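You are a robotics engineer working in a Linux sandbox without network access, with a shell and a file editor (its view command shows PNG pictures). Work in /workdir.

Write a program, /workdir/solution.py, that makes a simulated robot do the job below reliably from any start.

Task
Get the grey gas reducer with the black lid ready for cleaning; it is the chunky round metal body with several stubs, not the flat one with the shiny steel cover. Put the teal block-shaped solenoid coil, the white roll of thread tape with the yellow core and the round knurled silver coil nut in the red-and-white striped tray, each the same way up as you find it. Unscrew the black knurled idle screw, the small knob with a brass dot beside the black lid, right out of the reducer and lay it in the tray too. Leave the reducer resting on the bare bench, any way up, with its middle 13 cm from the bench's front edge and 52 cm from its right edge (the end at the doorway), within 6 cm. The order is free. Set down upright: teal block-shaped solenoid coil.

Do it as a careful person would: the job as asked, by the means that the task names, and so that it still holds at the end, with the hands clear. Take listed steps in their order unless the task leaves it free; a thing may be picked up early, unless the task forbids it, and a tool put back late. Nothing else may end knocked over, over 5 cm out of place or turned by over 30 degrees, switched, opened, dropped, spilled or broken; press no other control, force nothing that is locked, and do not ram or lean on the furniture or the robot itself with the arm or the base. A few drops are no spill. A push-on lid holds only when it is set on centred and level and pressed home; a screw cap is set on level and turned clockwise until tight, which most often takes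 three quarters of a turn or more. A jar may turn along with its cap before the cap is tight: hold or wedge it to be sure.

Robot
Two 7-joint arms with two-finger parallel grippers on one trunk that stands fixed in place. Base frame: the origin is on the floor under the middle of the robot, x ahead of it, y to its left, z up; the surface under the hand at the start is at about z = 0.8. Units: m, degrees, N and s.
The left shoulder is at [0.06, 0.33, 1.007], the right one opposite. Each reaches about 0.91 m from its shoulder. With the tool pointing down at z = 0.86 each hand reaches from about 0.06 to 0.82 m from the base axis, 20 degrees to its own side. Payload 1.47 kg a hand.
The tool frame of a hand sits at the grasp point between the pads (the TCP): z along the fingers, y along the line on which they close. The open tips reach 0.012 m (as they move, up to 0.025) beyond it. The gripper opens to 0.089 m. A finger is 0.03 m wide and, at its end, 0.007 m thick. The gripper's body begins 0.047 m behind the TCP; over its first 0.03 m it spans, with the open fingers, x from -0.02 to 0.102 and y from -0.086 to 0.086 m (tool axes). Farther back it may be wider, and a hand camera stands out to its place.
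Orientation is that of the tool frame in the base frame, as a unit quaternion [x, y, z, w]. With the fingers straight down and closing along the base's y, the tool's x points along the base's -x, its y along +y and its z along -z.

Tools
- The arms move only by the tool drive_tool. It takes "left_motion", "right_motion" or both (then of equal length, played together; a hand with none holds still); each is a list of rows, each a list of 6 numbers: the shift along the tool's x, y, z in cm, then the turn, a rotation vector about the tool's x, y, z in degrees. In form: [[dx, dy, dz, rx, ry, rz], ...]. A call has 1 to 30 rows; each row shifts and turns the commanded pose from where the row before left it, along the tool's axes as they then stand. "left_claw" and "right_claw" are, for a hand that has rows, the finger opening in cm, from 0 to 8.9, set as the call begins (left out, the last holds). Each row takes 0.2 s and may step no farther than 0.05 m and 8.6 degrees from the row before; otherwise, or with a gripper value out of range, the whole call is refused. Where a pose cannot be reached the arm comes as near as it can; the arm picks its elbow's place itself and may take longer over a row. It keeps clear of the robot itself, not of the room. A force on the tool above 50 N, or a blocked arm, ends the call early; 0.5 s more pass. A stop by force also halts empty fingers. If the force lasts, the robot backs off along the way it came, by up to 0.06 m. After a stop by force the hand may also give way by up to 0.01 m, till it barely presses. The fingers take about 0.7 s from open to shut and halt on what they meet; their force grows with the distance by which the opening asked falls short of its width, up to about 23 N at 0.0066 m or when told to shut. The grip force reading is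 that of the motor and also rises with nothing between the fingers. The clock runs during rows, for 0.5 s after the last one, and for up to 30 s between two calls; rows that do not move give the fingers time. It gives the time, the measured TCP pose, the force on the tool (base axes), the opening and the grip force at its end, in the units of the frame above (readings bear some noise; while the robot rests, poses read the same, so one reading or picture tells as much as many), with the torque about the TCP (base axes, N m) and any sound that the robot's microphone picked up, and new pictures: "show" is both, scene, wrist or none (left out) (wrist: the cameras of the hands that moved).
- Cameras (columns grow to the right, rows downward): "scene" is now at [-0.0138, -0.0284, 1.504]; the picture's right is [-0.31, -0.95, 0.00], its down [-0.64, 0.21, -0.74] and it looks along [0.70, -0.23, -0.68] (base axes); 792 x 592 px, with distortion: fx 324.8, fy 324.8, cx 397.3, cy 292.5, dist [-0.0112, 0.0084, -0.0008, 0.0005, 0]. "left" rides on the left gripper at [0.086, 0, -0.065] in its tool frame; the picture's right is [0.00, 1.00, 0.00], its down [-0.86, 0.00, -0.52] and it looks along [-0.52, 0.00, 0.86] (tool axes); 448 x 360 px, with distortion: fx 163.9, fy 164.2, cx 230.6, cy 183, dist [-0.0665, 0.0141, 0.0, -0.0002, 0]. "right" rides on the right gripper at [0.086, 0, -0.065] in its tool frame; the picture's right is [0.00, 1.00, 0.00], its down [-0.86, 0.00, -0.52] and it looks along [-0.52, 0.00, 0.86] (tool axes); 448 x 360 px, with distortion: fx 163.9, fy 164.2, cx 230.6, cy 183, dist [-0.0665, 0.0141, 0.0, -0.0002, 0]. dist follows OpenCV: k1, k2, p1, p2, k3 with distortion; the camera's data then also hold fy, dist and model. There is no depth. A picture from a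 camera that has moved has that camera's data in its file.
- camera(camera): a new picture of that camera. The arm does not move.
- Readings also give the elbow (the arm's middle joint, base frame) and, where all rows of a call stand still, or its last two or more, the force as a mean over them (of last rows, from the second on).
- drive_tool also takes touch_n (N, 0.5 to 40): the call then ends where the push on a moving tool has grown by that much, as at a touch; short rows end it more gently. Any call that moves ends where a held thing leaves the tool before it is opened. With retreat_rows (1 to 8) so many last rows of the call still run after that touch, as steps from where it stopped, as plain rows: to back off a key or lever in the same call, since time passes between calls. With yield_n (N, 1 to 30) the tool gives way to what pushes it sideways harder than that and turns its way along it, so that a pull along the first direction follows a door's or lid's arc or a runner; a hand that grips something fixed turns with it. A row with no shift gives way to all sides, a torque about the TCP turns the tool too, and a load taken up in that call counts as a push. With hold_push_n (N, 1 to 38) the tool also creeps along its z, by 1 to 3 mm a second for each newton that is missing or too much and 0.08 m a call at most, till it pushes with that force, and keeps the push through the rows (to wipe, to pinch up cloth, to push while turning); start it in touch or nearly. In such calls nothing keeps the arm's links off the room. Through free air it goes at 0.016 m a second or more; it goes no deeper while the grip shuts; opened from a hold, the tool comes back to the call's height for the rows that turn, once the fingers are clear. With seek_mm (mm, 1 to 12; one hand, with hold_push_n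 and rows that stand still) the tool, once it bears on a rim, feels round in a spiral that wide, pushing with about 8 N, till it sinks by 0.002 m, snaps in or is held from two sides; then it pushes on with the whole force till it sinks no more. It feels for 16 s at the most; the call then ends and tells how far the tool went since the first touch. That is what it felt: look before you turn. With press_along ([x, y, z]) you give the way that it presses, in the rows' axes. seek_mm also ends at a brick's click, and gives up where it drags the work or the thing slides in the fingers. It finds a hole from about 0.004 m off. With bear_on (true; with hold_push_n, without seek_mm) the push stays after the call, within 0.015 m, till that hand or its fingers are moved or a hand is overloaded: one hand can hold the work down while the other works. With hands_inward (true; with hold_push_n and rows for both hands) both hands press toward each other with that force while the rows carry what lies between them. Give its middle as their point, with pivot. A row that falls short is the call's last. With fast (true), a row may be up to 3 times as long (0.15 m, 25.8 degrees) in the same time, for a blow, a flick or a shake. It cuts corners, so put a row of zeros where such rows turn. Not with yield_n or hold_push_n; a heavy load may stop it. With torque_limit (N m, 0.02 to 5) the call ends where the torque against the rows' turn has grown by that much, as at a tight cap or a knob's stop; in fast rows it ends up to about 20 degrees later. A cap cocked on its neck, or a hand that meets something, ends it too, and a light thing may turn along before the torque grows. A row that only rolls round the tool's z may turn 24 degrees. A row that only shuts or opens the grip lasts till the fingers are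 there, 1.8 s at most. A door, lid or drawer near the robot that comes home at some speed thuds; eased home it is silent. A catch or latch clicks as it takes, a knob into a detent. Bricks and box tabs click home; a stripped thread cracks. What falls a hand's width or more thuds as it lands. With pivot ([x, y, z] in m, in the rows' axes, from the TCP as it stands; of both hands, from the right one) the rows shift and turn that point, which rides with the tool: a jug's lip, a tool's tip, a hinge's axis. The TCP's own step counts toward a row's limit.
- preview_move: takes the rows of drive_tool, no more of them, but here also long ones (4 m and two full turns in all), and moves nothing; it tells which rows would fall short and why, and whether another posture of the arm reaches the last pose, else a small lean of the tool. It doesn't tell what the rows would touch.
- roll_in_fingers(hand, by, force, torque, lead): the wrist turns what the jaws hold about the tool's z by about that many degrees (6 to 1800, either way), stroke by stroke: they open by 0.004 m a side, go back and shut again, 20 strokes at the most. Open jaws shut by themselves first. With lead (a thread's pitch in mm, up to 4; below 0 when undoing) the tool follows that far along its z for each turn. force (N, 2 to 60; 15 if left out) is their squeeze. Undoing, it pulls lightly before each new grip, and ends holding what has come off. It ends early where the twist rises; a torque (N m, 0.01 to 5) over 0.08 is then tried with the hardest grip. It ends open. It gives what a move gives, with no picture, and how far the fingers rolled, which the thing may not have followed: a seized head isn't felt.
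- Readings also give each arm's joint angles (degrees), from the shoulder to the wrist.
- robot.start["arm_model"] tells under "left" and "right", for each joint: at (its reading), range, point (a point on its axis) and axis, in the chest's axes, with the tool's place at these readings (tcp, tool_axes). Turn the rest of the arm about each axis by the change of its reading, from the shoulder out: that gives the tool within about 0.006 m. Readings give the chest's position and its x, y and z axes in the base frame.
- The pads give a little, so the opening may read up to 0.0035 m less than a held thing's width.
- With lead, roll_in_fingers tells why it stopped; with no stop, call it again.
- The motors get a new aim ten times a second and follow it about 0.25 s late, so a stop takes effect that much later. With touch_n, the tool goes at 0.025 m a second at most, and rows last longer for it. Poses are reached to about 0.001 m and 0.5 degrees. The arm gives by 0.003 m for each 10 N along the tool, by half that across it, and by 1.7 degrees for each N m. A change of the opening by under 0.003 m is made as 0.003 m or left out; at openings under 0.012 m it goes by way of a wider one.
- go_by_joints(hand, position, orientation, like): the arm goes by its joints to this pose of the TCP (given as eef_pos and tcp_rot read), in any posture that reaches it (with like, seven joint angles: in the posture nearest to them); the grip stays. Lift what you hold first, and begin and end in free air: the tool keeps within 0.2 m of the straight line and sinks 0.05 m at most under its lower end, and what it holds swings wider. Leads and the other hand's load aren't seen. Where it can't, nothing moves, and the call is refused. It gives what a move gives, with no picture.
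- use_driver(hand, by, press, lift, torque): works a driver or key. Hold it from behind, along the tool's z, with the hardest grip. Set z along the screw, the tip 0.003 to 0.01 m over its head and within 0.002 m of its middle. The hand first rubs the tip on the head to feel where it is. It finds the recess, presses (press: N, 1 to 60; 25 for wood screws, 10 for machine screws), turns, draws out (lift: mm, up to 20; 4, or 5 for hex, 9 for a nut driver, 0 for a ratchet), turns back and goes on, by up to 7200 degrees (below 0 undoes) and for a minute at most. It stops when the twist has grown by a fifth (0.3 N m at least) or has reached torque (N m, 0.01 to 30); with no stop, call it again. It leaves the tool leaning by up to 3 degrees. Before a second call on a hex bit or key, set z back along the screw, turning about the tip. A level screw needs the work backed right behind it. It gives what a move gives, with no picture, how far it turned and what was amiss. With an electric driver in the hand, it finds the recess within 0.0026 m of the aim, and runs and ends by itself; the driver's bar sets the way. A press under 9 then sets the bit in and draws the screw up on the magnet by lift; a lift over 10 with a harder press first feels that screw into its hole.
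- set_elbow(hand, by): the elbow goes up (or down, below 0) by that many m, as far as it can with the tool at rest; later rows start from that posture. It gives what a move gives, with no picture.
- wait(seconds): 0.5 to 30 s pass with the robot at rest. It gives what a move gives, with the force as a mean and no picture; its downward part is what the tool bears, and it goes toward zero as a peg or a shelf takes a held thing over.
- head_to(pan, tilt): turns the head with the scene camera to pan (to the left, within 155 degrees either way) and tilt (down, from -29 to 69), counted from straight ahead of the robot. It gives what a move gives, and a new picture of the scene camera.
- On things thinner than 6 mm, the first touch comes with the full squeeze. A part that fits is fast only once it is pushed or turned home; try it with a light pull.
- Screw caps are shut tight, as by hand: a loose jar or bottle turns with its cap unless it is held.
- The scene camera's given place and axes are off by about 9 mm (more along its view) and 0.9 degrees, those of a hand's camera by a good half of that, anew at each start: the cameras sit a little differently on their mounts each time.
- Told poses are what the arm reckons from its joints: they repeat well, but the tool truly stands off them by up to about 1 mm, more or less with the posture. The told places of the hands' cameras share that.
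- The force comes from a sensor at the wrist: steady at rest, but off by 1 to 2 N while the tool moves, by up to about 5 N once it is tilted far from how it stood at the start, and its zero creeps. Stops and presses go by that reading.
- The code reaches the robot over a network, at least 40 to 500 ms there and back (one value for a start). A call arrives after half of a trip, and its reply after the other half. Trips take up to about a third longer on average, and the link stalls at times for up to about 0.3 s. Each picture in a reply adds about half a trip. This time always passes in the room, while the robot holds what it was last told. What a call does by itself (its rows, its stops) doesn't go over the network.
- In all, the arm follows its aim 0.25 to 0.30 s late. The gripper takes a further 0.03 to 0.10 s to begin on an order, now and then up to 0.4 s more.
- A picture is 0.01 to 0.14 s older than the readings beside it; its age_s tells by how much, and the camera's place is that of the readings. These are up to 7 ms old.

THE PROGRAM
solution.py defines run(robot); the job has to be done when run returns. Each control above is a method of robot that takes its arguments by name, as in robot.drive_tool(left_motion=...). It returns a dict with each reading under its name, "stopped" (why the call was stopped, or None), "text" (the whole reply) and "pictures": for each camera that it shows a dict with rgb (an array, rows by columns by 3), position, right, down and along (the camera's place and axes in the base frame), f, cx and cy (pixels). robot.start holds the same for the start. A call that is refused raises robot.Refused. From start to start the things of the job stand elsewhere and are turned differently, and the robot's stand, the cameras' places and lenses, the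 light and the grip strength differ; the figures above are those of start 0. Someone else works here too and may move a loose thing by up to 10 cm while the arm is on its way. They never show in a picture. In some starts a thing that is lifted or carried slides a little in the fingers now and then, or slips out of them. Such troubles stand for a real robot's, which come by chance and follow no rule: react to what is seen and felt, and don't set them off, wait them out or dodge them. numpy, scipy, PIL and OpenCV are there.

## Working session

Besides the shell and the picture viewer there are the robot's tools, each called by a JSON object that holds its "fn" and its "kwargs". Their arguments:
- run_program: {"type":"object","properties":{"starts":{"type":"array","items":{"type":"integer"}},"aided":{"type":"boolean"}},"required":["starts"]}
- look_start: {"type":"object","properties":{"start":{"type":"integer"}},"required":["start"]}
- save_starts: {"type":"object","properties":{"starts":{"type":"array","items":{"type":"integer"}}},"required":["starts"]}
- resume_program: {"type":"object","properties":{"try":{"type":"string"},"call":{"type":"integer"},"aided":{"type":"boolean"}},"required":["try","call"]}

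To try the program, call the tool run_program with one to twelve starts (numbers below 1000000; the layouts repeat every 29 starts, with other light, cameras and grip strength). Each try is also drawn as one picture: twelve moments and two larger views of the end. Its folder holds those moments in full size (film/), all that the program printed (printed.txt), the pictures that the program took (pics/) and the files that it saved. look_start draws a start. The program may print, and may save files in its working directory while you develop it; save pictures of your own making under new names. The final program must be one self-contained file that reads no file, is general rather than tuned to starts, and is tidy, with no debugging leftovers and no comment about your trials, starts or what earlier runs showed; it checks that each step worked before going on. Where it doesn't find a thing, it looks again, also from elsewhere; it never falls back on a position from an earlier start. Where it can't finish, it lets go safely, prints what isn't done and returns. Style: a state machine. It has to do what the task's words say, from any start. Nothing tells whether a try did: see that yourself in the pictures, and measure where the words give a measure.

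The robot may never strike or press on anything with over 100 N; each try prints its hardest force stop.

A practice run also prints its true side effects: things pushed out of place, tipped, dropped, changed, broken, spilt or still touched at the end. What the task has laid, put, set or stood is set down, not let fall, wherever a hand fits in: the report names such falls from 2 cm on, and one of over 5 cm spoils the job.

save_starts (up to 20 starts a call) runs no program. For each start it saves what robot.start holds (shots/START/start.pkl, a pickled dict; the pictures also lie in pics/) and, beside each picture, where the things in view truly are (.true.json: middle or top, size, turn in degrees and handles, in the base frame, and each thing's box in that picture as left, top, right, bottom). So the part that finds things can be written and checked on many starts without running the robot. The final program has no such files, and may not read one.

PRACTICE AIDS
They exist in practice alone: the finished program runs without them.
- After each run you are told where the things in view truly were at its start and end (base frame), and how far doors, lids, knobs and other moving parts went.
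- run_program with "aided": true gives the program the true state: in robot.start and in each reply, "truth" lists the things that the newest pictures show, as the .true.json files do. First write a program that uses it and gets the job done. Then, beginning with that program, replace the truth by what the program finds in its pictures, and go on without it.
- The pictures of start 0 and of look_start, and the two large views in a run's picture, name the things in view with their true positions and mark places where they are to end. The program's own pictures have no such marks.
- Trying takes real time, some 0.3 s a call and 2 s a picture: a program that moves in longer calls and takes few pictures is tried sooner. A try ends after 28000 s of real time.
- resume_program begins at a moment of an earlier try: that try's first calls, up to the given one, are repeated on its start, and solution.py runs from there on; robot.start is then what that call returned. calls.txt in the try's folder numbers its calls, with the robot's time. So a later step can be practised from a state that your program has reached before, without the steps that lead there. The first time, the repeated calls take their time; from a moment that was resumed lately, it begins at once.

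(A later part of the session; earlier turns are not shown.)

```bash
cd /workdir; wc -l src/*.py dev/devhead.py; cat src/00_head.py src/05_things.py src/10_arm.py
```

```text
  132 src/00_head.py
  101 src/05_things.py
  251 src/10_arm.py
  102 src/20_view.py
  106 src/30_match.py
  128 src/35_looks.py
  166 src/40_plan.py
  475 src/50_job.py
  103 dev/devhead.py
 1564 total
"""Gets the gas reducer ready for cleaning: small parts and idle screw into the tray, reducer to its place."""
import itertools
from collections import Counter, namedtuple
from enum import Enum, auto

import cv2
import numpy as np
from scipy import ndimage
from scipy.optimize import least_squares, minimize
from scipy.spatial import cKDTree
from scipy.spatial.transform import Rotation

BENCH_Z = 0.8
MAT_Z = BENCH_Z + 0.005
GOAL_FROM_CORNER = np.array([0.13, 0.52, 0.0])  # from the front edge, from the right edge
X, Y, Z = np.eye(3)
STILL = [0.0] * 6

Pose = namedtuple("Pose", "p R")


class Setback(Exception):
    """A step did not come out as planned."""


class NoWay(Setback):
    """No move was found that gets a hand to its aim; nothing has moved."""


# ---------------------------------------------------------------- geometry

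def unit(v):
    v = np.asarray(v, float)
    return v / np.linalg.norm(v, axis=-1, keepdims=True)


def wrap(angle, period=360.0):
    return (angle + period / 2) % period - period / 2


def level(azimuth):
    """The level unit vector that points to this azimuth."""
    return np.array([np.cos(np.radians(azimuth)), np.sin(np.radians(azimuth)), 0.0])


def azimuth_of(v):
    return float(np.degrees(np.arctan2(v[1], v[0])))


def turn_about(axis, angle):
    x, y, z = axis
    k = np.array([[0, -z, y], [z, 0, -x], [-y, x, 0]])
    a = np.radians(angle)
    return np.eye(3) + np.sin(a) * k + (1 - np.cos(a)) * k @ k


def rz(angle):
    return turn_about(Z, angle)


def rotation_vector(R):
    return Rotation.from_matrix(R).as_rotvec(degrees=True)


def frame(z, x):
    z = unit(z)
    x = unit(x - z * (z @ x))
    return np.column_stack([x, np.cross(z, x), z])


def downward(heading, tilt=0.0):
    """Fingers down, hand camera toward heading; a tilt lifts the camera and points the fingers that way."""
    t = np.radians(tilt)
    return frame(np.sin(t) * level(heading) - np.cos(t) * Z, level(heading))


def swing(z):
    """The shortest rotation that takes straight down to z."""
    axis = np.cross(-Z, z)
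    if np.linalg.norm(axis) < 1e-6:
        return np.eye(3)
    return turn_about(unit(axis), np.degrees(np.arccos(np.clip(-z[2], -1, 1))))


def heading_of(R):
    return azimuth_of(swing(R[:, 2]).T @ R[:, 0])


def tilt_of(R):
    return float(np.degrees(np.arccos(np.clip(R[2, 2], -1, 1))))


def placed(points, pose):
    return points @ pose.R.T + pose.p


def compose(base, pose):
    return Pose(placed(pose.p, base), base.R @ pose.R)


def relative(pose, base):
    return Pose(base.R.T @ (pose.p - base.p), base.R.T @ pose.R)


def shifted(pose, by):
    return Pose(pose.p + by, pose.R)


def at_height(pose, z):
    return Pose(np.append(pose.p[:2], z), pose.R)


def backed(pose, distance):
    return shifted(pose, -distance * pose.R[:, 2])


def gap(a, b):
    """Distance and angle between two poses."""
    return np.linalg.norm(a.p - b.p), np.linalg.norm(rotation_vector(a.R.T @ b.R))


def between(a, b, step, turn, yaw=None):
    """Poses on the straight way from a to b; yaw is the change of heading, by default the shortest."""
    start = heading_of(a.R)
    if yaw is None:
        yaw = wrap(heading_of(b.R) - start)
    lean = np.degrees(np.arccos(np.clip(a.R[:, 2] @ b.R[:, 2], -1, 1)))
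    count = int(np.ceil(max(np.linalg.norm(b.p - a.p) / step, (abs(yaw) + 1.3 * lean) / turn, 1)))
    return [Pose(a.p + (b.p - a.p) * t,
                 swing(unit(a.R[:, 2] * (1 - t) + b.R[:, 2] * t)) @ downward(start + yaw * t))
            for t in np.arange(1, count + 1) / count]



# ---------------------------------------------------------------- the things

# A thing's frame has its origin in its middle; the screw's lies in its knob and the tray's in its foot. The x axis
# runs along the tray, toward the coil's terminals and toward the screw's tip.
Part = namedtuple("Part", "width height slot")  # slot: its place in the tray, along and across
PARTS = {"tape": Part(0.055, 0.016, (0.002, 0.0)),
         "coil": Part(0.036, 0.039, (-0.050, 0.0)),
         "nut": Part(0.020, 0.013, (0.058, 0.022)),
         "screw": Part(0.0186, 0.0186, (0.046, -0.016))}
ROUND_PARTS = ("tape", "nut")
KNOB_HALF, SCREW_TIP, THREAD_LENGTH = 0.007, 0.025, 0.011
TRAY_FLOOR, TRAY_RIM = 0.002, 0.021
TRAY_INSIDE, TRAY_OUTSIDE = np.array([0.085, 0.044]), np.array([0.096, 0.056])  # half lengths

# The reducer has its z along the stubs and the screw, and its lid facing -y. It rests on the rim of its drum and
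# two rear pins, which gives it this stance on a level top.
REDUCER_STANCE = Pose(0.052 * Z, turn_about(X, -61))
KNOB_TOP = np.array([0.0718, -0.0342, 0.0645])
DRUM_GRIP, DRUM_WIDTH = np.array([0.004, -0.026, 0.035]), 0.075
# Its cylinders in mm: the axis, the other two coordinates of the axis, the two ends, the radius.
REDUCER_CYLINDERS = [
    ("y", (3.5, -20.5), -48, 2, 69), ("y", (3.5, -20.5), 2, 6, 72), ("y", (3.5, -20.5), -58, -48, 66),
    ("y", (71.8, 18.5), -59, 4, 13.7), ("y", (71.8, 18.5), -63.5, -59, 7),
    ("z", (71.8, -34.2), 18, 64.5, 10), ("z", (3.5, -23), 45, 66, 12.5),
    ("z", (40.5, -23), 30, 53, 14), ("z", (40.5, -23), 53, 93, 7.8),
    ("z", (-33.5, -23), 30, 53, 14), ("z", (-33.5, -23), 53, 93, 7.8),
    ("z", (-70, -26), 0, 55, 13), ("z", (-70, -26), 55, 94, 6),
    ("y", (32.3, 10.5), 6, 30, 8), ("y", (32.3, 10.5), 30, 63.5, 4),
    ("y", (-25, 10), 6, 30, 10), ("y", (-25, 10), 30, 62, 4),
] + [("y", 73.3 * level(bolt)[:2] + (3.5, -20.5), -55, 6, 5) for bolt in range(0, 360, 60)]


def cylinder_surface(radius, low, high, spacing=0.003):
    """Points on a cylinder round the z axis."""
    rings = [(radius, z) for z in np.linspace(low, high, int((high - low) / spacing) + 2)]
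    rings += itertools.product(np.linspace(0, radius, int(radius / spacing) + 2)[:-1], (low, high))
    return np.array([r * level(azimuth) + z * Z for r, z in rings
                     for azimuth in np.linspace(0, 360, int(2 * np.pi * r / spacing) + 1, endpoint=False)])


def box_surface(low, high, spacing=0.003):
    axes = [np.linspace(a, b, int((b - a) / spacing) + 2) for a, b in zip(low, high)]
    grid = np.stack(np.meshgrid(*axes), -1).reshape(-1, 3)
    return grid[(np.isclose(grid, low) | np.isclose(grid, high)).any(1)]


def reducer_surface():
    points = []
    for axis, (a, b), low, high, radius in REDUCER_CYLINDERS:
        shell = cylinder_surface(radius, low, high, 4.0) + [a, b, 0]
        points.append(shell[:, [0, 2, 1]] if axis == "y" else shell)
    return np.vstack(points) / 1000


def tray_surface():
    (a, b), (c, d) = TRAY_INSIDE, TRAY_OUTSIDE
    walls = [box_surface((a, -d, 0.0), (c, d, TRAY_RIM)), box_surface((-c, b, 0.0), (c, d, TRAY_RIM))]
    return np.vstack(walls + [wall * [-1, -1, 1] for wall in walls])


SURFACES = {
    "tape": cylinder_surface(0.0275, -0.008, 0.008),
    "nut": cylinder_surface(0.0105, -0.0065, 0.0065),
    "coil": np.vstack([box_surface((-0.020, -0.018, -0.0195), (0.020, 0.018, 0.0195)),
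                       box_surface((0.020, -0.011, 0.007), (0.031, 0.011, 0.011))]),
    "screw": np.vstack([cylinder_surface(0.0093, -0.007, 0.007), cylinder_surface(0.0035, 0.007, 0.025)])[:, ::-1],
    "tray": tray_surface(),
    "reducer": reducer_surface(),
}
# What the hands keep away from, as seen from the bench's corner: the clutter at its back and the door post.
SURROUNDINGS = np.vstack([box_surface((0.66, 0.0, 0.0), (0.661, 1.0, 0.5), 0.02),
                          box_surface((0.45, -0.1, 0.0), (0.66, 0.0, 0.6), 0.02)])


def foot_of(name, pose):
    """The height of a thing's lowest point."""
    return placed(SURFACES[name], pose)[:, 2].min()


def standing(name, R, point):
    """The pose of a thing that is turned by R and has its foot on the level of this point, its middle above it."""
    return Pose(point - foot_of(name, Pose(np.zeros(3), R)) * Z, R)


def as_spheres(points, every=3):
    return np.column_stack([points[::every], np.zeros(len(points[::every]))])


class Obstacles:
    """The surfaces of known things and further points, for keeping clear of them."""

    def __init__(self, poses, points=()):
        surfaces = [placed(SURFACES[name], pose) for name, pose in poses.items()]
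        self.tree = cKDTree(np.vstack([*surfaces, *points, np.zeros(3)]))

    def clearance(self, spheres, poses):
        """The least distance of the spheres (x, y, z, radius) from any thing, over these poses."""
        centres = np.stack([placed(spheres[:, :3], pose) for pose in poses])
        return float((np.minimum(self.tree.query(centres, distance_upper_bound=0.1)[0], 0.1) - spheres[:, 3]).min())

# ---------------------------------------------------------------- the arms

CAMERA_PLACE = np.array([0.086, 0.0, -0.065])
CAMERA_AXIS = unit([-0.518, 0.0, 0.855])
WIDE_OPEN = 0.089


def fingertip(opening):
    """How far the tips reach beyond the TCP: the fingers swing forward as they shut."""
    return np.sqrt(0.055 ** 2 - (opening / 2 - 0.009) ** 2) - 0.030


def hand_shape(opening):
    """Fingers, knuckles, body, camera and wrist as spheres (x, y, z, radius) in the tool frame."""
    half, tip = min(opening, WIDE_OPEN) / 2, fingertip(min(opening, WIDE_OPEN))
    spheres = [(x, side * (half + r), z, r) for x in (-0.011, 0.0, 0.011) for side in (-1, 1)
               for z, r in ((tip - 0.004, 0.004), (tip - 0.014, 0.005), (tip - 0.026, 0.007), (tip - 0.040, 0.009))]
    spheres += [(0.0, y, -0.067, 0.020) for y in np.linspace(-1, 1, 7) * (half + 0.022)]
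    spheres += [(x, y, -0.062, 0.015) for x in (0.035, 0.06, 0.087) for y in (-0.012, 0.012)]
    spheres += [(0.0, y, z, 0.040) for y in (-0.02, 0.02) for z in (-0.10, -0.13)]
    spheres += [(0.0, 0.0, z, 0.048) for z in (-0.17, -0.21, -0.25)]
    return np.array(spheres)


def looking_at(target, eye, heading):
    """The tool pose whose camera is at eye and looks at target."""
    R = frame(np.asarray(target) - eye, level(heading)) @ frame(CAMERA_AXIS, level(0)).T
    return Pose(np.asarray(eye) - R @ CAMERA_PLACE, R)


class Link:
    """The robot together with its newest readings."""

    def __init__(self, robot):
        self.robot = robot
        self.reading = robot.start

    def call(self, control, **arguments):
        try:
            self.reading = getattr(self.robot, control)(**arguments)
        except self.robot.Refused as refusal:
            raise Setback(f"{control} was refused: {refusal}") from refusal
        dev_reply(self.reading)  #DEV
        return self.reading

    @property
    def has_dropped(self):
        return "left the tool" in (self.reading.get("stopped") or "")


class Arm:
    """One arm: its kinematics, its moves and its camera."""

    def __init__(self, link, name):
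        self.link, self.name = link, name
        self.side = 1 if name == "left" else -1
        start = link.robot.start
        model = start["arm_model"][name]
        axes, chest = np.array(start["chest axes"]).T, np.array(start["chest position"])
        self.zero = np.array(model["at"], float)
        self.limits = np.array(model["range"], float)
        self.points = np.array(model["point"]) @ axes.T + chest
        self.axes = unit(np.array(model["axis"]) @ axes.T)
        self.tool = Pose(axes @ model["tcp"] + chest, axes @ np.array(model["tool_axes"]).T)
        self.shoulder = self.points[0]
        self.ready = Pose(self.shoulder + 0.45 * level(-25 * self.side) + 0.06 * Z, downward(-25 * self.side))
        self.rest = Pose(self.shoulder + 0.45 * level(35 * self.side) + 0.09 * Z, downward(35 * self.side))
        self.camera_error = None

    # readings

    def read(self, key):
        return np.array(self.link.reading[f"{self.name}_{key}"], float)

    @property
    def pose(self):
        return Pose(self.read("eef_pos"), Rotation.from_quat(self.read("tcp_rot")).as_matrix())

    @property
    def joints(self):
        return self.read("joint angles")

    @property
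    def opening(self):
        return float(self.read("opening"))

    @property
    def force(self):
        return self.read("mean force" if f"{self.name}_mean force" in self.link.reading else "force")

    def look(self, load=None):
        """A new picture of the hand's camera; load is the surface of a held thing, in the tool frame."""
        picture = self.link.robot.camera(camera=self.name)["pictures"][self.name]
        pieces = hand_outline(self.opening) + ([] if load is None else [load])
        return View(picture, [placed(piece, self.pose) for piece in pieces], self.camera_error)

    # kinematics

    def forward(self, joints):
        R, shift, points, axes = np.eye(3), np.zeros(3), [], []
        for axis, point, angle in zip(self.axes, self.points, joints - self.zero):
            points.append(R @ point + shift)
            axes.append(R @ axis)
            turn = turn_about(axis, angle)
            shift = shift + R @ (point - turn @ point)
            R = R @ turn
        return Pose(R @ self.tool.p + shift, R @ self.tool.R), np.array(points), np.array(axes)

    def inverse(self, pose, joints, rounds=30):
        """Joint angles near the given ones that reach the pose clear of all limits, or None."""
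        low, high = self.limits[:, 0] + 5, self.limits[:, 1] - 5
        low[3], high[3] = 33, 168  # the elbow neither stretched nor folded shut
        for _ in range(rounds):
            now, points, axes = self.forward(joints)
            error = np.concatenate([pose.p - now.p, 0.25 * np.radians(rotation_vector(pose.R @ now.R.T))])
            if np.linalg.norm(error) < 5e-4:
                return joints
            jacobian = np.vstack([np.cross(axes, now.p - points).T, 0.25 * axes.T])
            for _ in range(3):
                step = np.degrees(jacobian.T @ np.linalg.solve(jacobian @ jacobian.T + 2e-4 * np.eye(6), error))
                blocked = ((joints <= low) & (step < 0)) | ((joints >= high) & (step > 0))
                if not blocked.any():
                    break
                jacobian[:, blocked] = 0
            joints = np.clip(joints + step * min(1, 20 / max(abs(step).max(), 1e-9)), low, high)
        return None

    def bearing(self, pose):
        """The azimuth of the wrist as seen from the shoulder."""
        return azimuth_of(backed(pose, 0.25).p - self.shoulder)

    def posture(self, pose):
        """An elbow-up posture for the pose, or None."""
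        bearing = self.bearing(pose)
        roll = np.clip(wrap(8 + self.side * (heading_of(pose.R) - bearing)), -160, 160)
        joints = self.inverse(pose, np.array([-self.side * bearing, 20, 0, 105, 0, 60, roll]))
        return None if joints is None or joints[5] < -20 or abs(joints[2]) > 100 else joints

    def winding(self, pose, joints):
        """The heading of the pose, counted on through full turns as the last joint is."""
        expected = self.bearing(pose) + self.side * (joints[6] - 8)
        return expected + wrap(heading_of(pose.R) - expected)

    def follows(self, poses, joints):
        """The posture after following these poses from the given one, or None if one is out of reach."""
        for pose in poses:
            if joints is not None:
                joints = self.inverse(pose, joints, rounds=15)
        return joints

    # moves

    def rows(self, rows, opening=None, **options):
        """Plays rows; returns why they were stopped, or None."""
        options[f"{self.name}_motion"] = rows
        if opening is not None:
            options[f"{self.name}_claw"] = round(100 * min(opening, WIDE_OPEN), 2)
        return self.link.call("drive_tool", **options)["stopped"]

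    def play(self, poses, opening=None, **options):
        """Goes through the poses, one a row; returns why it was stopped, or None."""
        (p, R), rows = self.pose, []
        for pose in poses:
            shift = np.round(100 * R.T @ (pose.p - p), 2)
            turn = np.round(rotation_vector(R.T @ pose.R), 2)
            rows.append([*shift.tolist(), *turn.tolist()])
            p, R = p + R @ shift / 100, R @ Rotation.from_rotvec(turn, degrees=True).as_matrix()
        for first in range(0, len(rows), 30):
            stopped = self.rows(rows[first:first + 30], opening, **options)
            if stopped:
                return stopped
        return None

    def go(self, goal, step=0.04, turn=7.0, yaw=None, opening=None):
        """A straight move through free air."""
        self.arrive(between(self.pose, goal, step, turn, yaw), opening)

    def arrive(self, poses, opening=None):
        stopped = self.play(poses, opening)
        distance, angle = gap(self.pose, poses[-1])
        log('   go', self.name, poses[-1].p.round(3), 'err %.1f mm %.1f deg' % (distance * 1000, angle), self.joints.round().astype(int), stopped or (self.link.reading['text'][:300] if distance > 0.006 else '')) if stopped or distance > 0.002 or angle > 1 else None  #DEV
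        if stopped or distance > 0.008 or angle > 4:
            raise Setback(stopped or f"the {self.name} hand fell short of its aim")

    def feel(self, goal, force=2.5):
        """Creeps toward the goal; returns whether something was touched on the way."""
        return bool(self.play(between(self.pose, goal, 0.003, 2.0), touch_n=force))

    def grip(self, opening):
        self.rows([STILL] * 5, opening)
        return self.opening

    def within_reach(self, pose):
        """The pose, drawn in toward the shoulder as far as it takes to reach it."""
        inward = -level(azimuth_of(pose.p - self.shoulder))
        drawn = (shifted(pose, distance * inward) for distance in np.arange(0.0, 0.3, 0.04))
        return next((near for near in drawn if self.posture(near) is not None), pose)

    def route(self, goal, obstacles, shape):
        """The lowest way to the goal that the arm can follow with room to spare round the hand."""
        here, joints = self.pose, self.posture(goal)
        if joints is None:
            raise NoWay(f"the {self.name} hand cannot reach its aim")
        yaw = self.winding(goal, joints) - self.winding(here, self.joints)
        wanted = min(0.035, obstacles.clearance(shape, [here, goal]) - 0.002)
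        ways = []
        for rise in (None, 0.0, 0.04, 0.08, 0.13, 0.19):
            if rise is None:
                way = between(here, goal, 0.035, 7.0, yaw)
            else:
                height = max(here.p[2], goal.p[2]) + rise
                leave, reach = (self.within_reach(at_height(pose, height)) for pose in (here, goal))
                way = (between(here, leave, 0.03, 7.0) + [leave] + between(leave, reach, 0.035, 7.0, yaw)
                       + [reach] + between(reach, goal, 0.03, 7.0))
            ways.append((obstacles.clearance(shape, way), way))
            if ways[-1][0] >= wanted and self.follows(way[1::2], self.joints) is not None:
                return way
        for room, way in sorted(ways, key=lambda option: -option[0]):
            if room > 0.004 and self.follows(way[1::2], self.joints) is not None:
                return way
        raise NoWay(f"the {self.name} hand has no free way to its aim")

    def travel(self, goal, obstacles, opening=None, load=np.zeros((0, 4))):
        """Goes to a pose in free air, round the things that are known."""
        shape = np.vstack([hand_shape(max(self.opening, opening or 0.0)), load])
        self.arrive(self.route(goal, obstacles, shape), opening)

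    def jump(self, goal):
        """Goes by the joints from one pose high above the bench to another, ending with the elbow up."""
        joints = self.posture(goal)
        if joints is None:
            raise NoWay(f"the {self.name} hand cannot reach its aim")
        stopped = self.link.call("go_by_joints", hand=self.name, position=goal.p.tolist(), like=joints.tolist(),
                                 orientation=Rotation.from_matrix(goal.R).as_quat().tolist())["stopped"]
        log('   jump', self.joints.round(), joints.round(), gap(self.pose, goal)) if abs(self.joints - joints).max() > 25 or gap(self.pose, goal)[0] > 0.003 else None  #DEV
        if stopped:
            raise Setback(stopped)

    def unwind(self, obstacles, always=False):
        """Brings the elbow back up if the shoulder has wound itself toward its limits."""
        if always or max(abs(self.joints[0]), abs(self.joints[2])) > 100:
            log('   unwind', self.joints.round())  #DEV
            self.play(self.route(self.ready, obstacles, hand_shape(self.opening)))
            self.jump(self.ready)

    def park(self, obstacles):
        if gap(self.pose, self.rest)[0] > 0.02:
            self.unwind(obstacles)
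            self.travel(self.rest, obstacles)
```

```bash
cd /workdir; cat src/20_view.py src/30_match.py src/35_looks.py
```

```text
# ---------------------------------------------------------------- pictures

def hand_outline(opening):
    """The corners of the convex pieces of the gripper that its own camera sees, in the tool frame."""
    half, tip = min(opening, WIDE_OPEN) / 2, fingertip(min(opening, WIDE_OPEN))
    pieces = []
    for side in (-1, 1):
        for corners in (((half - 0.001, tip + 0.001), (half + 0.009, tip + 0.001), (half - 0.002, tip - 0.045),
                         (half + 0.016, tip - 0.045)),
                        ((half - 0.002, tip - 0.039), (half + 0.019, tip - 0.039), (0.008, -0.066),
                         (half + 0.036, -0.066))):
            pieces.append(np.array([(x, side * y, z) for x in (-0.017, 0.017) for y, z in corners]))
    return pieces + [np.array(list(itertools.product((-0.037, 0.037), (-0.07, 0.07), (-0.048, -0.075))))]


class View:
    """A picture with the camera that took it; hidden lists convex things (as points) that block its sight."""

    def __init__(self, picture, hidden, error=None):
        self.rgb = np.ascontiguousarray(picture["rgb"], np.uint8)
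        self.K = np.array([[picture["f"], 0, picture["cx"]],
                           [0, picture.get("fy", picture["f"]), picture["cy"]], [0, 0, 1]], float)
        self.dist = np.array(picture.get("dist", np.zeros(5)), float)
        u, _, vt = np.linalg.svd(np.column_stack([picture["right"], picture["down"], picture["along"]]))
        self.told = Pose(np.array(picture["position"], float), u @ vt)
        red, green, blue = np.moveaxis(cv2.GaussianBlur(np.float32(self.rgb), (0, 0), 0.6) + 8, -1, 0)
        self.tones = np.log(np.dstack([(red + green + blue) / 3, (red + green) / (2 * blue), red / green]))
        self.hidden = hidden
        self.correct(np.zeros(6) if error is None else error)

    def correct(self, error):
        """Applies the camera's mounting error: a shift and a rotation vector in its own axes."""
        self.p, self.R = compose(self.told, Pose(error[:3], Rotation.from_rotvec(error[3:]).as_matrix()))
        self.free = np.zeros(self.rgb.shape[:2], np.float32)
        self.free[2:-2, 2:-2] = 1
        for points in self.hidden:
            cv2.fillConvexPoly(self.free, cv2.convexHull(self.project(points).astype(np.int32)), 0)

    def sample(self, points):
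        """The tones (light, yellow, red) at a table of points, and whether each of them is in sight."""
        pixels = np.float32(self.project(points))
        return (cv2.remap(self.tones, pixels, None, cv2.INTER_LINEAR),
                cv2.remap(self.free, pixels, None, cv2.INTER_LINEAR))

    def project(self, points):
        q = (points - self.p) @ self.R
        depth = np.maximum(q[..., 2], 1e-3)
        x, y = np.clip(q[..., 0] / depth, -3, 3), np.clip(q[..., 1] / depth, -3, 3)
        k1, k2, p1, p2 = self.dist[:4]
        r2 = x * x + y * y
        gain = 1 + k1 * r2 + k2 * r2 * r2
        u = x * gain + 2 * p1 * x * y + p2 * (r2 + 2 * x * x)
        v = y * gain + p1 * (r2 + 2 * y * y) + 2 * p2 * x * y
        return np.stack([u * self.K[0, 0] + self.K[0, 2], v * self.K[1, 1] + self.K[1, 2]], -1)

    def directions(self, pixels):
        """The lines of sight through these pixels, in the camera's axes."""
        flat = cv2.undistortPointsIter(np.asarray(pixels, float).reshape(-1, 1, 2), self.K, self.dist, None, None,
                                       (cv2.TERM_CRITERIA_COUNT, 20, 0)).reshape(-1, 2)
        return np.column_stack([flat, np.ones(len(flat))])


def matched_directions(views):
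    """For each pair of views, the lines of sight to the details that both show."""
    sift, details = cv2.SIFT_create(1200, contrastThreshold=0.012), []
    for view in views:
        grey = cv2.cvtColor(view.rgb, cv2.COLOR_RGB2GRAY)
        grey = np.uint8(255 * np.clip(grey / np.percentile(grey, 99.5), 0, 1) ** 0.6)
        points, descriptors = sift.detectAndCompute(grey, cv2.erode(np.uint8(view.free), np.ones((21, 21))))
        if len(points) >= 10:
            pixels = np.array([point.pt for point in points]) - 0.25  # SIFT's places are a quarter pixel off
            details.append((view.told, view.directions(pixels), descriptors))
    for (a, rays_a, of_a), (b, rays_b, of_b) in itertools.combinations(details, 2):
        pairs = np.array([(best.queryIdx, best.trainIdx) for best, second in cv2.BFMatcher().knnMatch(of_a, of_b, 2)
                          if best.distance < 0.72 * second.distance])
        if len(pairs) and np.linalg.norm(a.p - b.p) > 0.02:
            yield a, b, rays_a[pairs[:, 0]], rays_b[pairs[:, 1]]


def mounting_error(views):
    """How a hand's camera really sits: the correction that makes the lines of sight to common details meet."""
    matches, scale = list(matched_directions(views)), np.repeat([0.005, 0.01], 3)

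    def misses(x):
        mount = Pose(x[:3] * scale[0], Rotation.from_rotvec(x[3:] * scale[3]).as_matrix())
        pixels = [0.3 * x]
        for a, b, rays_a, rays_b in matches:
            a, b = compose(a, mount), compose(b, mount)
            normal_a, normal_b = np.cross(b.p - a.p, rays_a @ a.R.T), np.cross(b.p - a.p, rays_b @ b.R.T)
            slope = np.hypot(*(np.linalg.norm((n @ c.R)[:, :2], axis=1) for n, c in ((normal_b, a), (normal_a, b))))
            pixels.append((normal_a * (rays_b @ b.R.T)).sum(1) / slope * views[0].K[0, 0])
        return np.concatenate(pixels)

    x = np.zeros(6)
    for tolerance in (2.0, 0.6, 0.3):
        x = least_squares(misses, x, loss="cauchy", f_scale=tolerance).x
    log('   calib', (abs(misses(x)) < 0.7).sum(), len(misses(x)), (x * scale * [1000, 1000, 1000, 57.3, 57.3, 57.3]).round(2))  #DEV
    if (abs(misses(x)) < 0.7).sum() < 100:
        raise Setback("too few details were seen twice to calibrate the camera")
    return x * scale


# ---------------------------------------------------------------- matching edges

# A thing is known by its edges. Each sample of an edge has a point, the direction out of its face, the face's normal,
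# the change of tones to expect (as weights), and whether it only shows where the face is on the thing's outline.
Edges = namedtuple("Edges", "points outward facing contrast outline")
LIGHT, YELLOW, RED = np.eye(3)


def edge_samples(points, outward, facing, contrast, outline):
    count = len(points)
    vectors = (np.broadcast_to(vector, (count, 3)) for vector in (outward, facing, contrast))
    return Edges(np.asarray(points) / 1000, *vectors, np.full(count, outline))


def circle(centre, facing, radius, contrast, count=20, outline=False):
    """The edge of a round face; sizes in mm."""
    axes, angles = frame(facing, Y if abs(facing[0]) > 0.9 else X), np.arange(count) * 2 * np.pi / count
    outward = np.outer(np.cos(angles), axes[:, 0]) + np.outer(np.sin(angles), axes[:, 1])
    return edge_samples(np.array(centre) + radius * outward, outward, facing, contrast, outline)


def line(start, end, outward, facing, contrast, count, outline=False):
    return edge_samples(np.linspace(start, end, count), outward, facing, contrast, outline)


def rectangle(centre, u, v, contrast, count, outline=False):
    """The edge of the face that spans centre ± u ± v; sizes in mm."""
    centre, facing = np.array(centre, float), unit(np.cross(u, v))
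    return joined(*(line(centre + out - 0.8 * along, centre + out + 0.8 * along, unit(out), facing, contrast, count,
                         outline) for out, along in ((u, v), (-u, v), (v, u), (-v, u))))


def joined(*edges):
    return Edges(*(np.concatenate(column) for column in zip(*edges)))


def evidence(edges, poses, views, spread=0.0):
    """For each pose, how many samples of the edges show in the views, and how many are in sight."""
    turns = np.array([pose.R.T for pose in poses])
    points = edges.points @ turns + np.array([pose.p for pose in poses])[:, None]
    outward, facing = edges.outward @ turns, edges.facing @ turns
    shown = in_sight = 0.0
    for view in views:
        distance = np.linalg.norm(view.p - points, axis=-1, keepdims=True)
        toward = (view.p - points) / distance
        frontal, sideways = (facing * toward).sum(-1, keepdims=True), (outward * toward).sum(-1, keepdims=True)
        across = (frontal * outward - sideways * facing) / np.hypot(frontal, sideways)
        reach = across * np.maximum(spread, 1.2 * distance / view.K[0, 0])
        (inside, free_inside), (outside, free_outside) = view.sample(points - reach), view.sample(points + reach)
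        weight = np.where(edges.outline[:, None], np.clip(0.5 - 8 * sideways, 0, 1) * np.clip(0.5 + 8 * frontal, 0, 1),
                          np.clip(3 * frontal - 0.3, 0, 1))[..., 0] * free_inside * free_outside
        shown = shown + (weight * np.tanh(((inside - outside) * edges.contrast).sum(-1))).sum(1)
        in_sight = in_sight + weight.sum(1)
    return shown, in_sight


def agreement(edges, poses, views, spread=0.0):
    """For each pose, how well the edges show in the views: 1 for all of them clearly, 0 for chance."""
    shown, in_sight = evidence(edges, poses, views, spread)
    return shown / (in_sight + 0.1 * len(edges.points))


def refine(edges, pose, views, freedom, spread=0.0):
    """Climbs to the best agreement nearby. freedom names what may change: x, y, z, and a, b, c for turns about them."""
    size = np.sqrt(((edges.points - edges.points.mean(0)) ** 2).sum(1).mean())
    pivot = edges.points.mean(0)
    axes = np.eye(6)[["xyzabc".index(letter) for letter in freedom]]
    pairs = [a + sign * b for a, b in itertools.combinations(axes, 2) for sign in (-1, 1)]
    moves = np.vstack([axes, *pairs])
    moves = np.vstack([np.zeros(6), moves, -moves])
    step = max(spread, 0.001)
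    for _ in range(60):
        turned = Rotation.from_rotvec(moves[:, 3:] * step / size).as_matrix() @ pose.R
        poses = [Pose(pose.p + step * move[:3] + (pose.R - R) @ pivot, R) for move, R in zip(moves, turned)]
        scores = agreement(edges, poses, views, spread)
        best = int(np.argmax(scores))
        pose = poses[best]
        if best == 0:
            step /= 2
            if step < max(spread / 3, 0.00012):
                break
    return pose, float(scores[best])


def scan(edges, views, low, high, height, spread, count=10):
    """The best few places between the corners low and high for edges that lie flat at this height."""
    cell = 0.7 * spread
    margin = int(abs(edges.points[:, :2]).max() / cell) + 3
    xs, ys = (np.arange(a - margin * cell, b + margin * cell, cell) for a, b in zip(low, high))
    grid = np.stack([*np.meshgrid(xs, ys, indexing="ij"), np.full((len(xs), len(ys)), height)], -1)
    samples = [view.sample(grid) for view in views]
    seen = sum(free for _, free in samples)
    tones = sum(tones * free[..., None] for tones, free in samples) / np.maximum(seen, 1e-3)[..., None]
    tones[seen < 0.9] = np.nan

    def window(offset):
        i, j = margin + np.round(offset[:2] / cell).astype(int)
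        return tones[i:i + len(xs) - 2 * margin, j:j + len(ys) - 2 * margin]

    score = sum(np.nan_to_num(np.tanh((window(point - spread * out) - window(point + spread * out)) @ contrast))
                for point, out, contrast in zip(edges.points, edges.outward, np.float32(edges.contrast)))
    peaks = np.argwhere((score == ndimage.maximum_filter(score, 7)) & (score > 0.15 * len(edges.points)))
    peaks = peaks[np.argsort(-score[tuple(peaks.T)])[:count]] + margin
    return [np.array([xs[i], ys[j], height]) for i, j in peaks]



# ---------------------------------------------------------------- finding the things

# A look of a thing: its edges; a mark on it, and the flat blob as which the mark shows from above; how roughly
# (m) the blob is looked for; the attitudes that the thing may lie in and the step (degrees) in which they are turned;
# what a fit may change; the least agreement that counts as seen.
Look = namedtuple("Look", "edges mark blob spread attitudes step freedom least")
UPRIGHT = [np.eye(3)]


def blob(radius, contrast):
    return circle((0, 0, 0), Z, radius, contrast)


def tape_look():
    edges = joined(circle(8 * Z, Z, 18.5, 3 * YELLOW, 32), circle(8 * Z, Z, 13.3, -2 * LIGHT, 12),
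                   circle(8 * Z, Z, 28, 2 * LIGHT, 24, outline=True))
    return Look(edges, 0.008 * Z, blob(18, 3 * YELLOW), 0.004, UPRIGHT + [turn_about(X, 35)], 30, "xyzab", 0.5)


def coil_looks():
    x, y, z = 19.4 * X, 17.6 * Y, 18.6 * Z
    faces = [rectangle(sign * centre, sign * u, v, -3 * RED, 4, outline=True)
             for centre, u, v in ((z, x, y), (x, y, z), (y, z, x)) for sign in (-1, 1)]
    terminals = [rectangle((26.6, side * 8, 10), 4.1 * X, 3.1 * Y, LIGHT + YELLOW, 2) for side in (-1, 1)]
    edges = joined(circle(20 * Z, Z, 12, 3 * RED, 24), circle(20 * Z, Z, 5.3, -2 * LIGHT, 16), *faces, *terminals)
    tipped = [turn_about(X, 90), turn_about(X, -90), turn_about(Y, -90), turn_about(Y, 69)]
    return [Look(edges, 0.02 * Z, blob(12, 3 * RED), 0.003, UPRIGHT, 10, "xyzabc", 0.45),
            Look(edges, np.zeros(3), blob(21, -2 * RED), 0.006, tipped, 15, "xyzabc", 0.45)]


def nut_looks():
    """Light on a dark ground, where the middle circle speaks against a spanner's ring, or dark in the tray."""
    top = 6.5 * Z
    hole, foot = circle(top, Z, 3.7, -3 * LIGHT), circle(-top, -Z, 11, -3 * LIGHT, 24, outline=True)
    light = joined(hole, circle(top, Z, 7.2, 1.5 * LIGHT, 10), circle(top, Z, 11, 3 * LIGHT, 24))
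    dark = joined(hole, circle(top, Z, 11, -3 * LIGHT, 24, outline=True),
                  foot._replace(outward=foot.facing, facing=foot.outward))
    return [Look(light, top / 1000, light, 0.002, UPRIGHT, 360, "xyz", 0.5),
            Look(dark, np.zeros(3), blob(11, -3 * LIGHT), 0.004, UPRIGHT, 360, "xyz", 0.45)]


def screw_look(knob):
    edges = joined(rectangle((0, 0, 0), 7.5 * X, 9.3 * Y, knob, 5), rectangle(18.3 * X, 6.3 * X, 3.3 * Y, 4 * YELLOW, 7))
    return Look(edges, 0.0183 * X, blob(4, 4 * YELLOW), 0.003, UPRIGHT, 15, "xyzc", 0.4)


def tray_look():
    edges = rectangle(21 * Z, 99 * X, 55.6 * Y, 1.5 * (LIGHT + RED), 24, outline=True)
    return Look(edges, 0.01 * Z, blob(65, LIGHT), 0.02, UPRIGHT, 10, "xyzc", 0.4)


def reducer_look():
    plug = np.array([71.5, -61.4, 20.8])
    bores = [joined(circle(centre, Z, inner, -2 * LIGHT, 12), circle(centre, Z, outer, 2 * LIGHT, 12, outline=True))
             for centre, inner, outer in (((41.1, -22.1, 93.9), 3.8, 8.0), ((-32.3, -22.3, 94.9), 3.4, 7.7),
                                          ((3.8, -21.5, 68.0), 7.9, 14.4))]
    bolts = [circle(centre, -Y, 3.7, 2 * LIGHT, 6)
             for centre in ((75.6, -54.4, -18.4), (40.4, -53.9, 44.9), (-31.9, -54.0, 45.6))]
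    edges = joined(*bores, *bolts, circle(plug, -Y, 8, 2 * YELLOW + LIGHT))
    return Look(edges, plug / 1000, blob(7, 2 * YELLOW + LIGHT), 0.003, [REDUCER_STANCE.R], 3, "xyzabc", 0.43)


LOOKS = {"tray": [tray_look()], "reducer": [reducer_look()], "tape": [tape_look()], "coil": coil_looks(),
         "nut": nut_looks(), "screw": [screw_look(-3 * LIGHT), screw_look(3 * LIGHT)]}
BENCH_CORNER = joined(line(6 * X, 60 * X, -Y, Z, -LIGHT, 15), line(80 * X, 300 * X, -Y, Z, -LIGHT, 15),
                      line(6 * Y, 30 * Y, -X, Z, -LIGHT, 20))


def settled(name, pose):
    """The pose without a slight lean that is only noise, and not sunk into the bench."""
    if tilt_of(pose.R) < 12:
        yaw = azimuth_of(pose.R[:, 0])
        pose = Pose(pose.p, rz(yaw % 180 if name == "tray" else yaw))
    return pose if name == "reducer" else shifted(pose, max(BENCH_Z - foot_of(name, pose), 0.0) * Z)


def best_fit(name, starts, views, others):
    """Fits the starts (look, pose, spread); of those that show well enough, rest on something and lie in no other
    thing, the one of which most shows."""
    solids = Obstacles({other: pose for other, pose in others.items() if other not in (name, "tray")})
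    best, most = None, 0.0
    notes = []  #DEV
    for look, pose, spread in starts:
        freedom = [way for way in look.freedom if len(views) > 1 or way in "xyc"]  # one view tells no height
        while spread > 0.0015:
            pose, spread = refine(look.edges, pose, views, freedom, spread)[0], spread / 2.5
        pose, score = refine(look.edges, pose, views, freedom)
        shown = evidence(look.edges, [pose], views)[0][0]
        notes.append((-0.008 < foot_of(name, pose) - BENCH_Z < 0.03 and solids.clearance(np.zeros((1, 4)), [pose]) > 0.009, score, shown, pose))  #DEV
        if (score > look.least and shown > most and -0.008 < foot_of(name, pose) - BENCH_Z < 0.03
                and solids.clearance(np.zeros((1, 4)), [pose]) > 0.009):
            best, most = pose, shown
    dev_seen(name, best, notes, len(views))  #DEV
    return None if best is None else settled(name, best)


def track(name, pose, views, others):
    """Where a thing is if it is still about at this pose, else None."""
    return best_fit(name, [(look, pose, 0.003) for look in LOOKS[name]], views, others)


def search(name, views, low, high, others):
    """Where a thing is between the corners low and high, or None."""
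    starts = []
    for look in LOOKS[name]:
        guesses = []
        for attitude in look.attitudes:
            height = placed(look.mark, standing(name, attitude, (BENCH_Z + 0.003) * Z))[2]
            turns = [rz(yaw) @ attitude for yaw in range(0, 360, look.step)]
            for mark in scan(look.blob, views, low, high, height, look.spread):
                poses = [Pose(mark - R @ look.mark, R) for R in turns]
                scores = agreement(look.edges, poses, views, look.spread)
                peaks = np.flatnonzero(scores >= np.maximum(np.roll(scores, 1), np.roll(scores, -1)))
                guesses += [(scores[peak], poses[peak]) for peak in peaks]
        guesses.sort(key=lambda guess: -guess[0])
        starts += [(look, pose, look.spread) for _, pose in guesses[:6 + 2 * len(look.attitudes)]]
    return best_fit(name, starts, views, others)


def find_corner(views, low, high):
    """The bench's front right corner, with x along its right edge, or None."""
    fits = [refine(BENCH_CORNER, Pose(point, np.eye(3)), views, "xyc", 0.005)
            for point in scan(BENCH_CORNER, views, low, high, BENCH_Z, 0.008)]
    log('   corner', [(fit[0].p.round(3).tolist(), round(azimuth_of(fit[0].R[:, 0]), 1), round(fit[1], 2)) for fit in fits[:2]])  #DEV
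    pose, score = max(fits, key=lambda fit: fit[1], default=(None, 0.0))
    return pose if score > 0.3 else None
```

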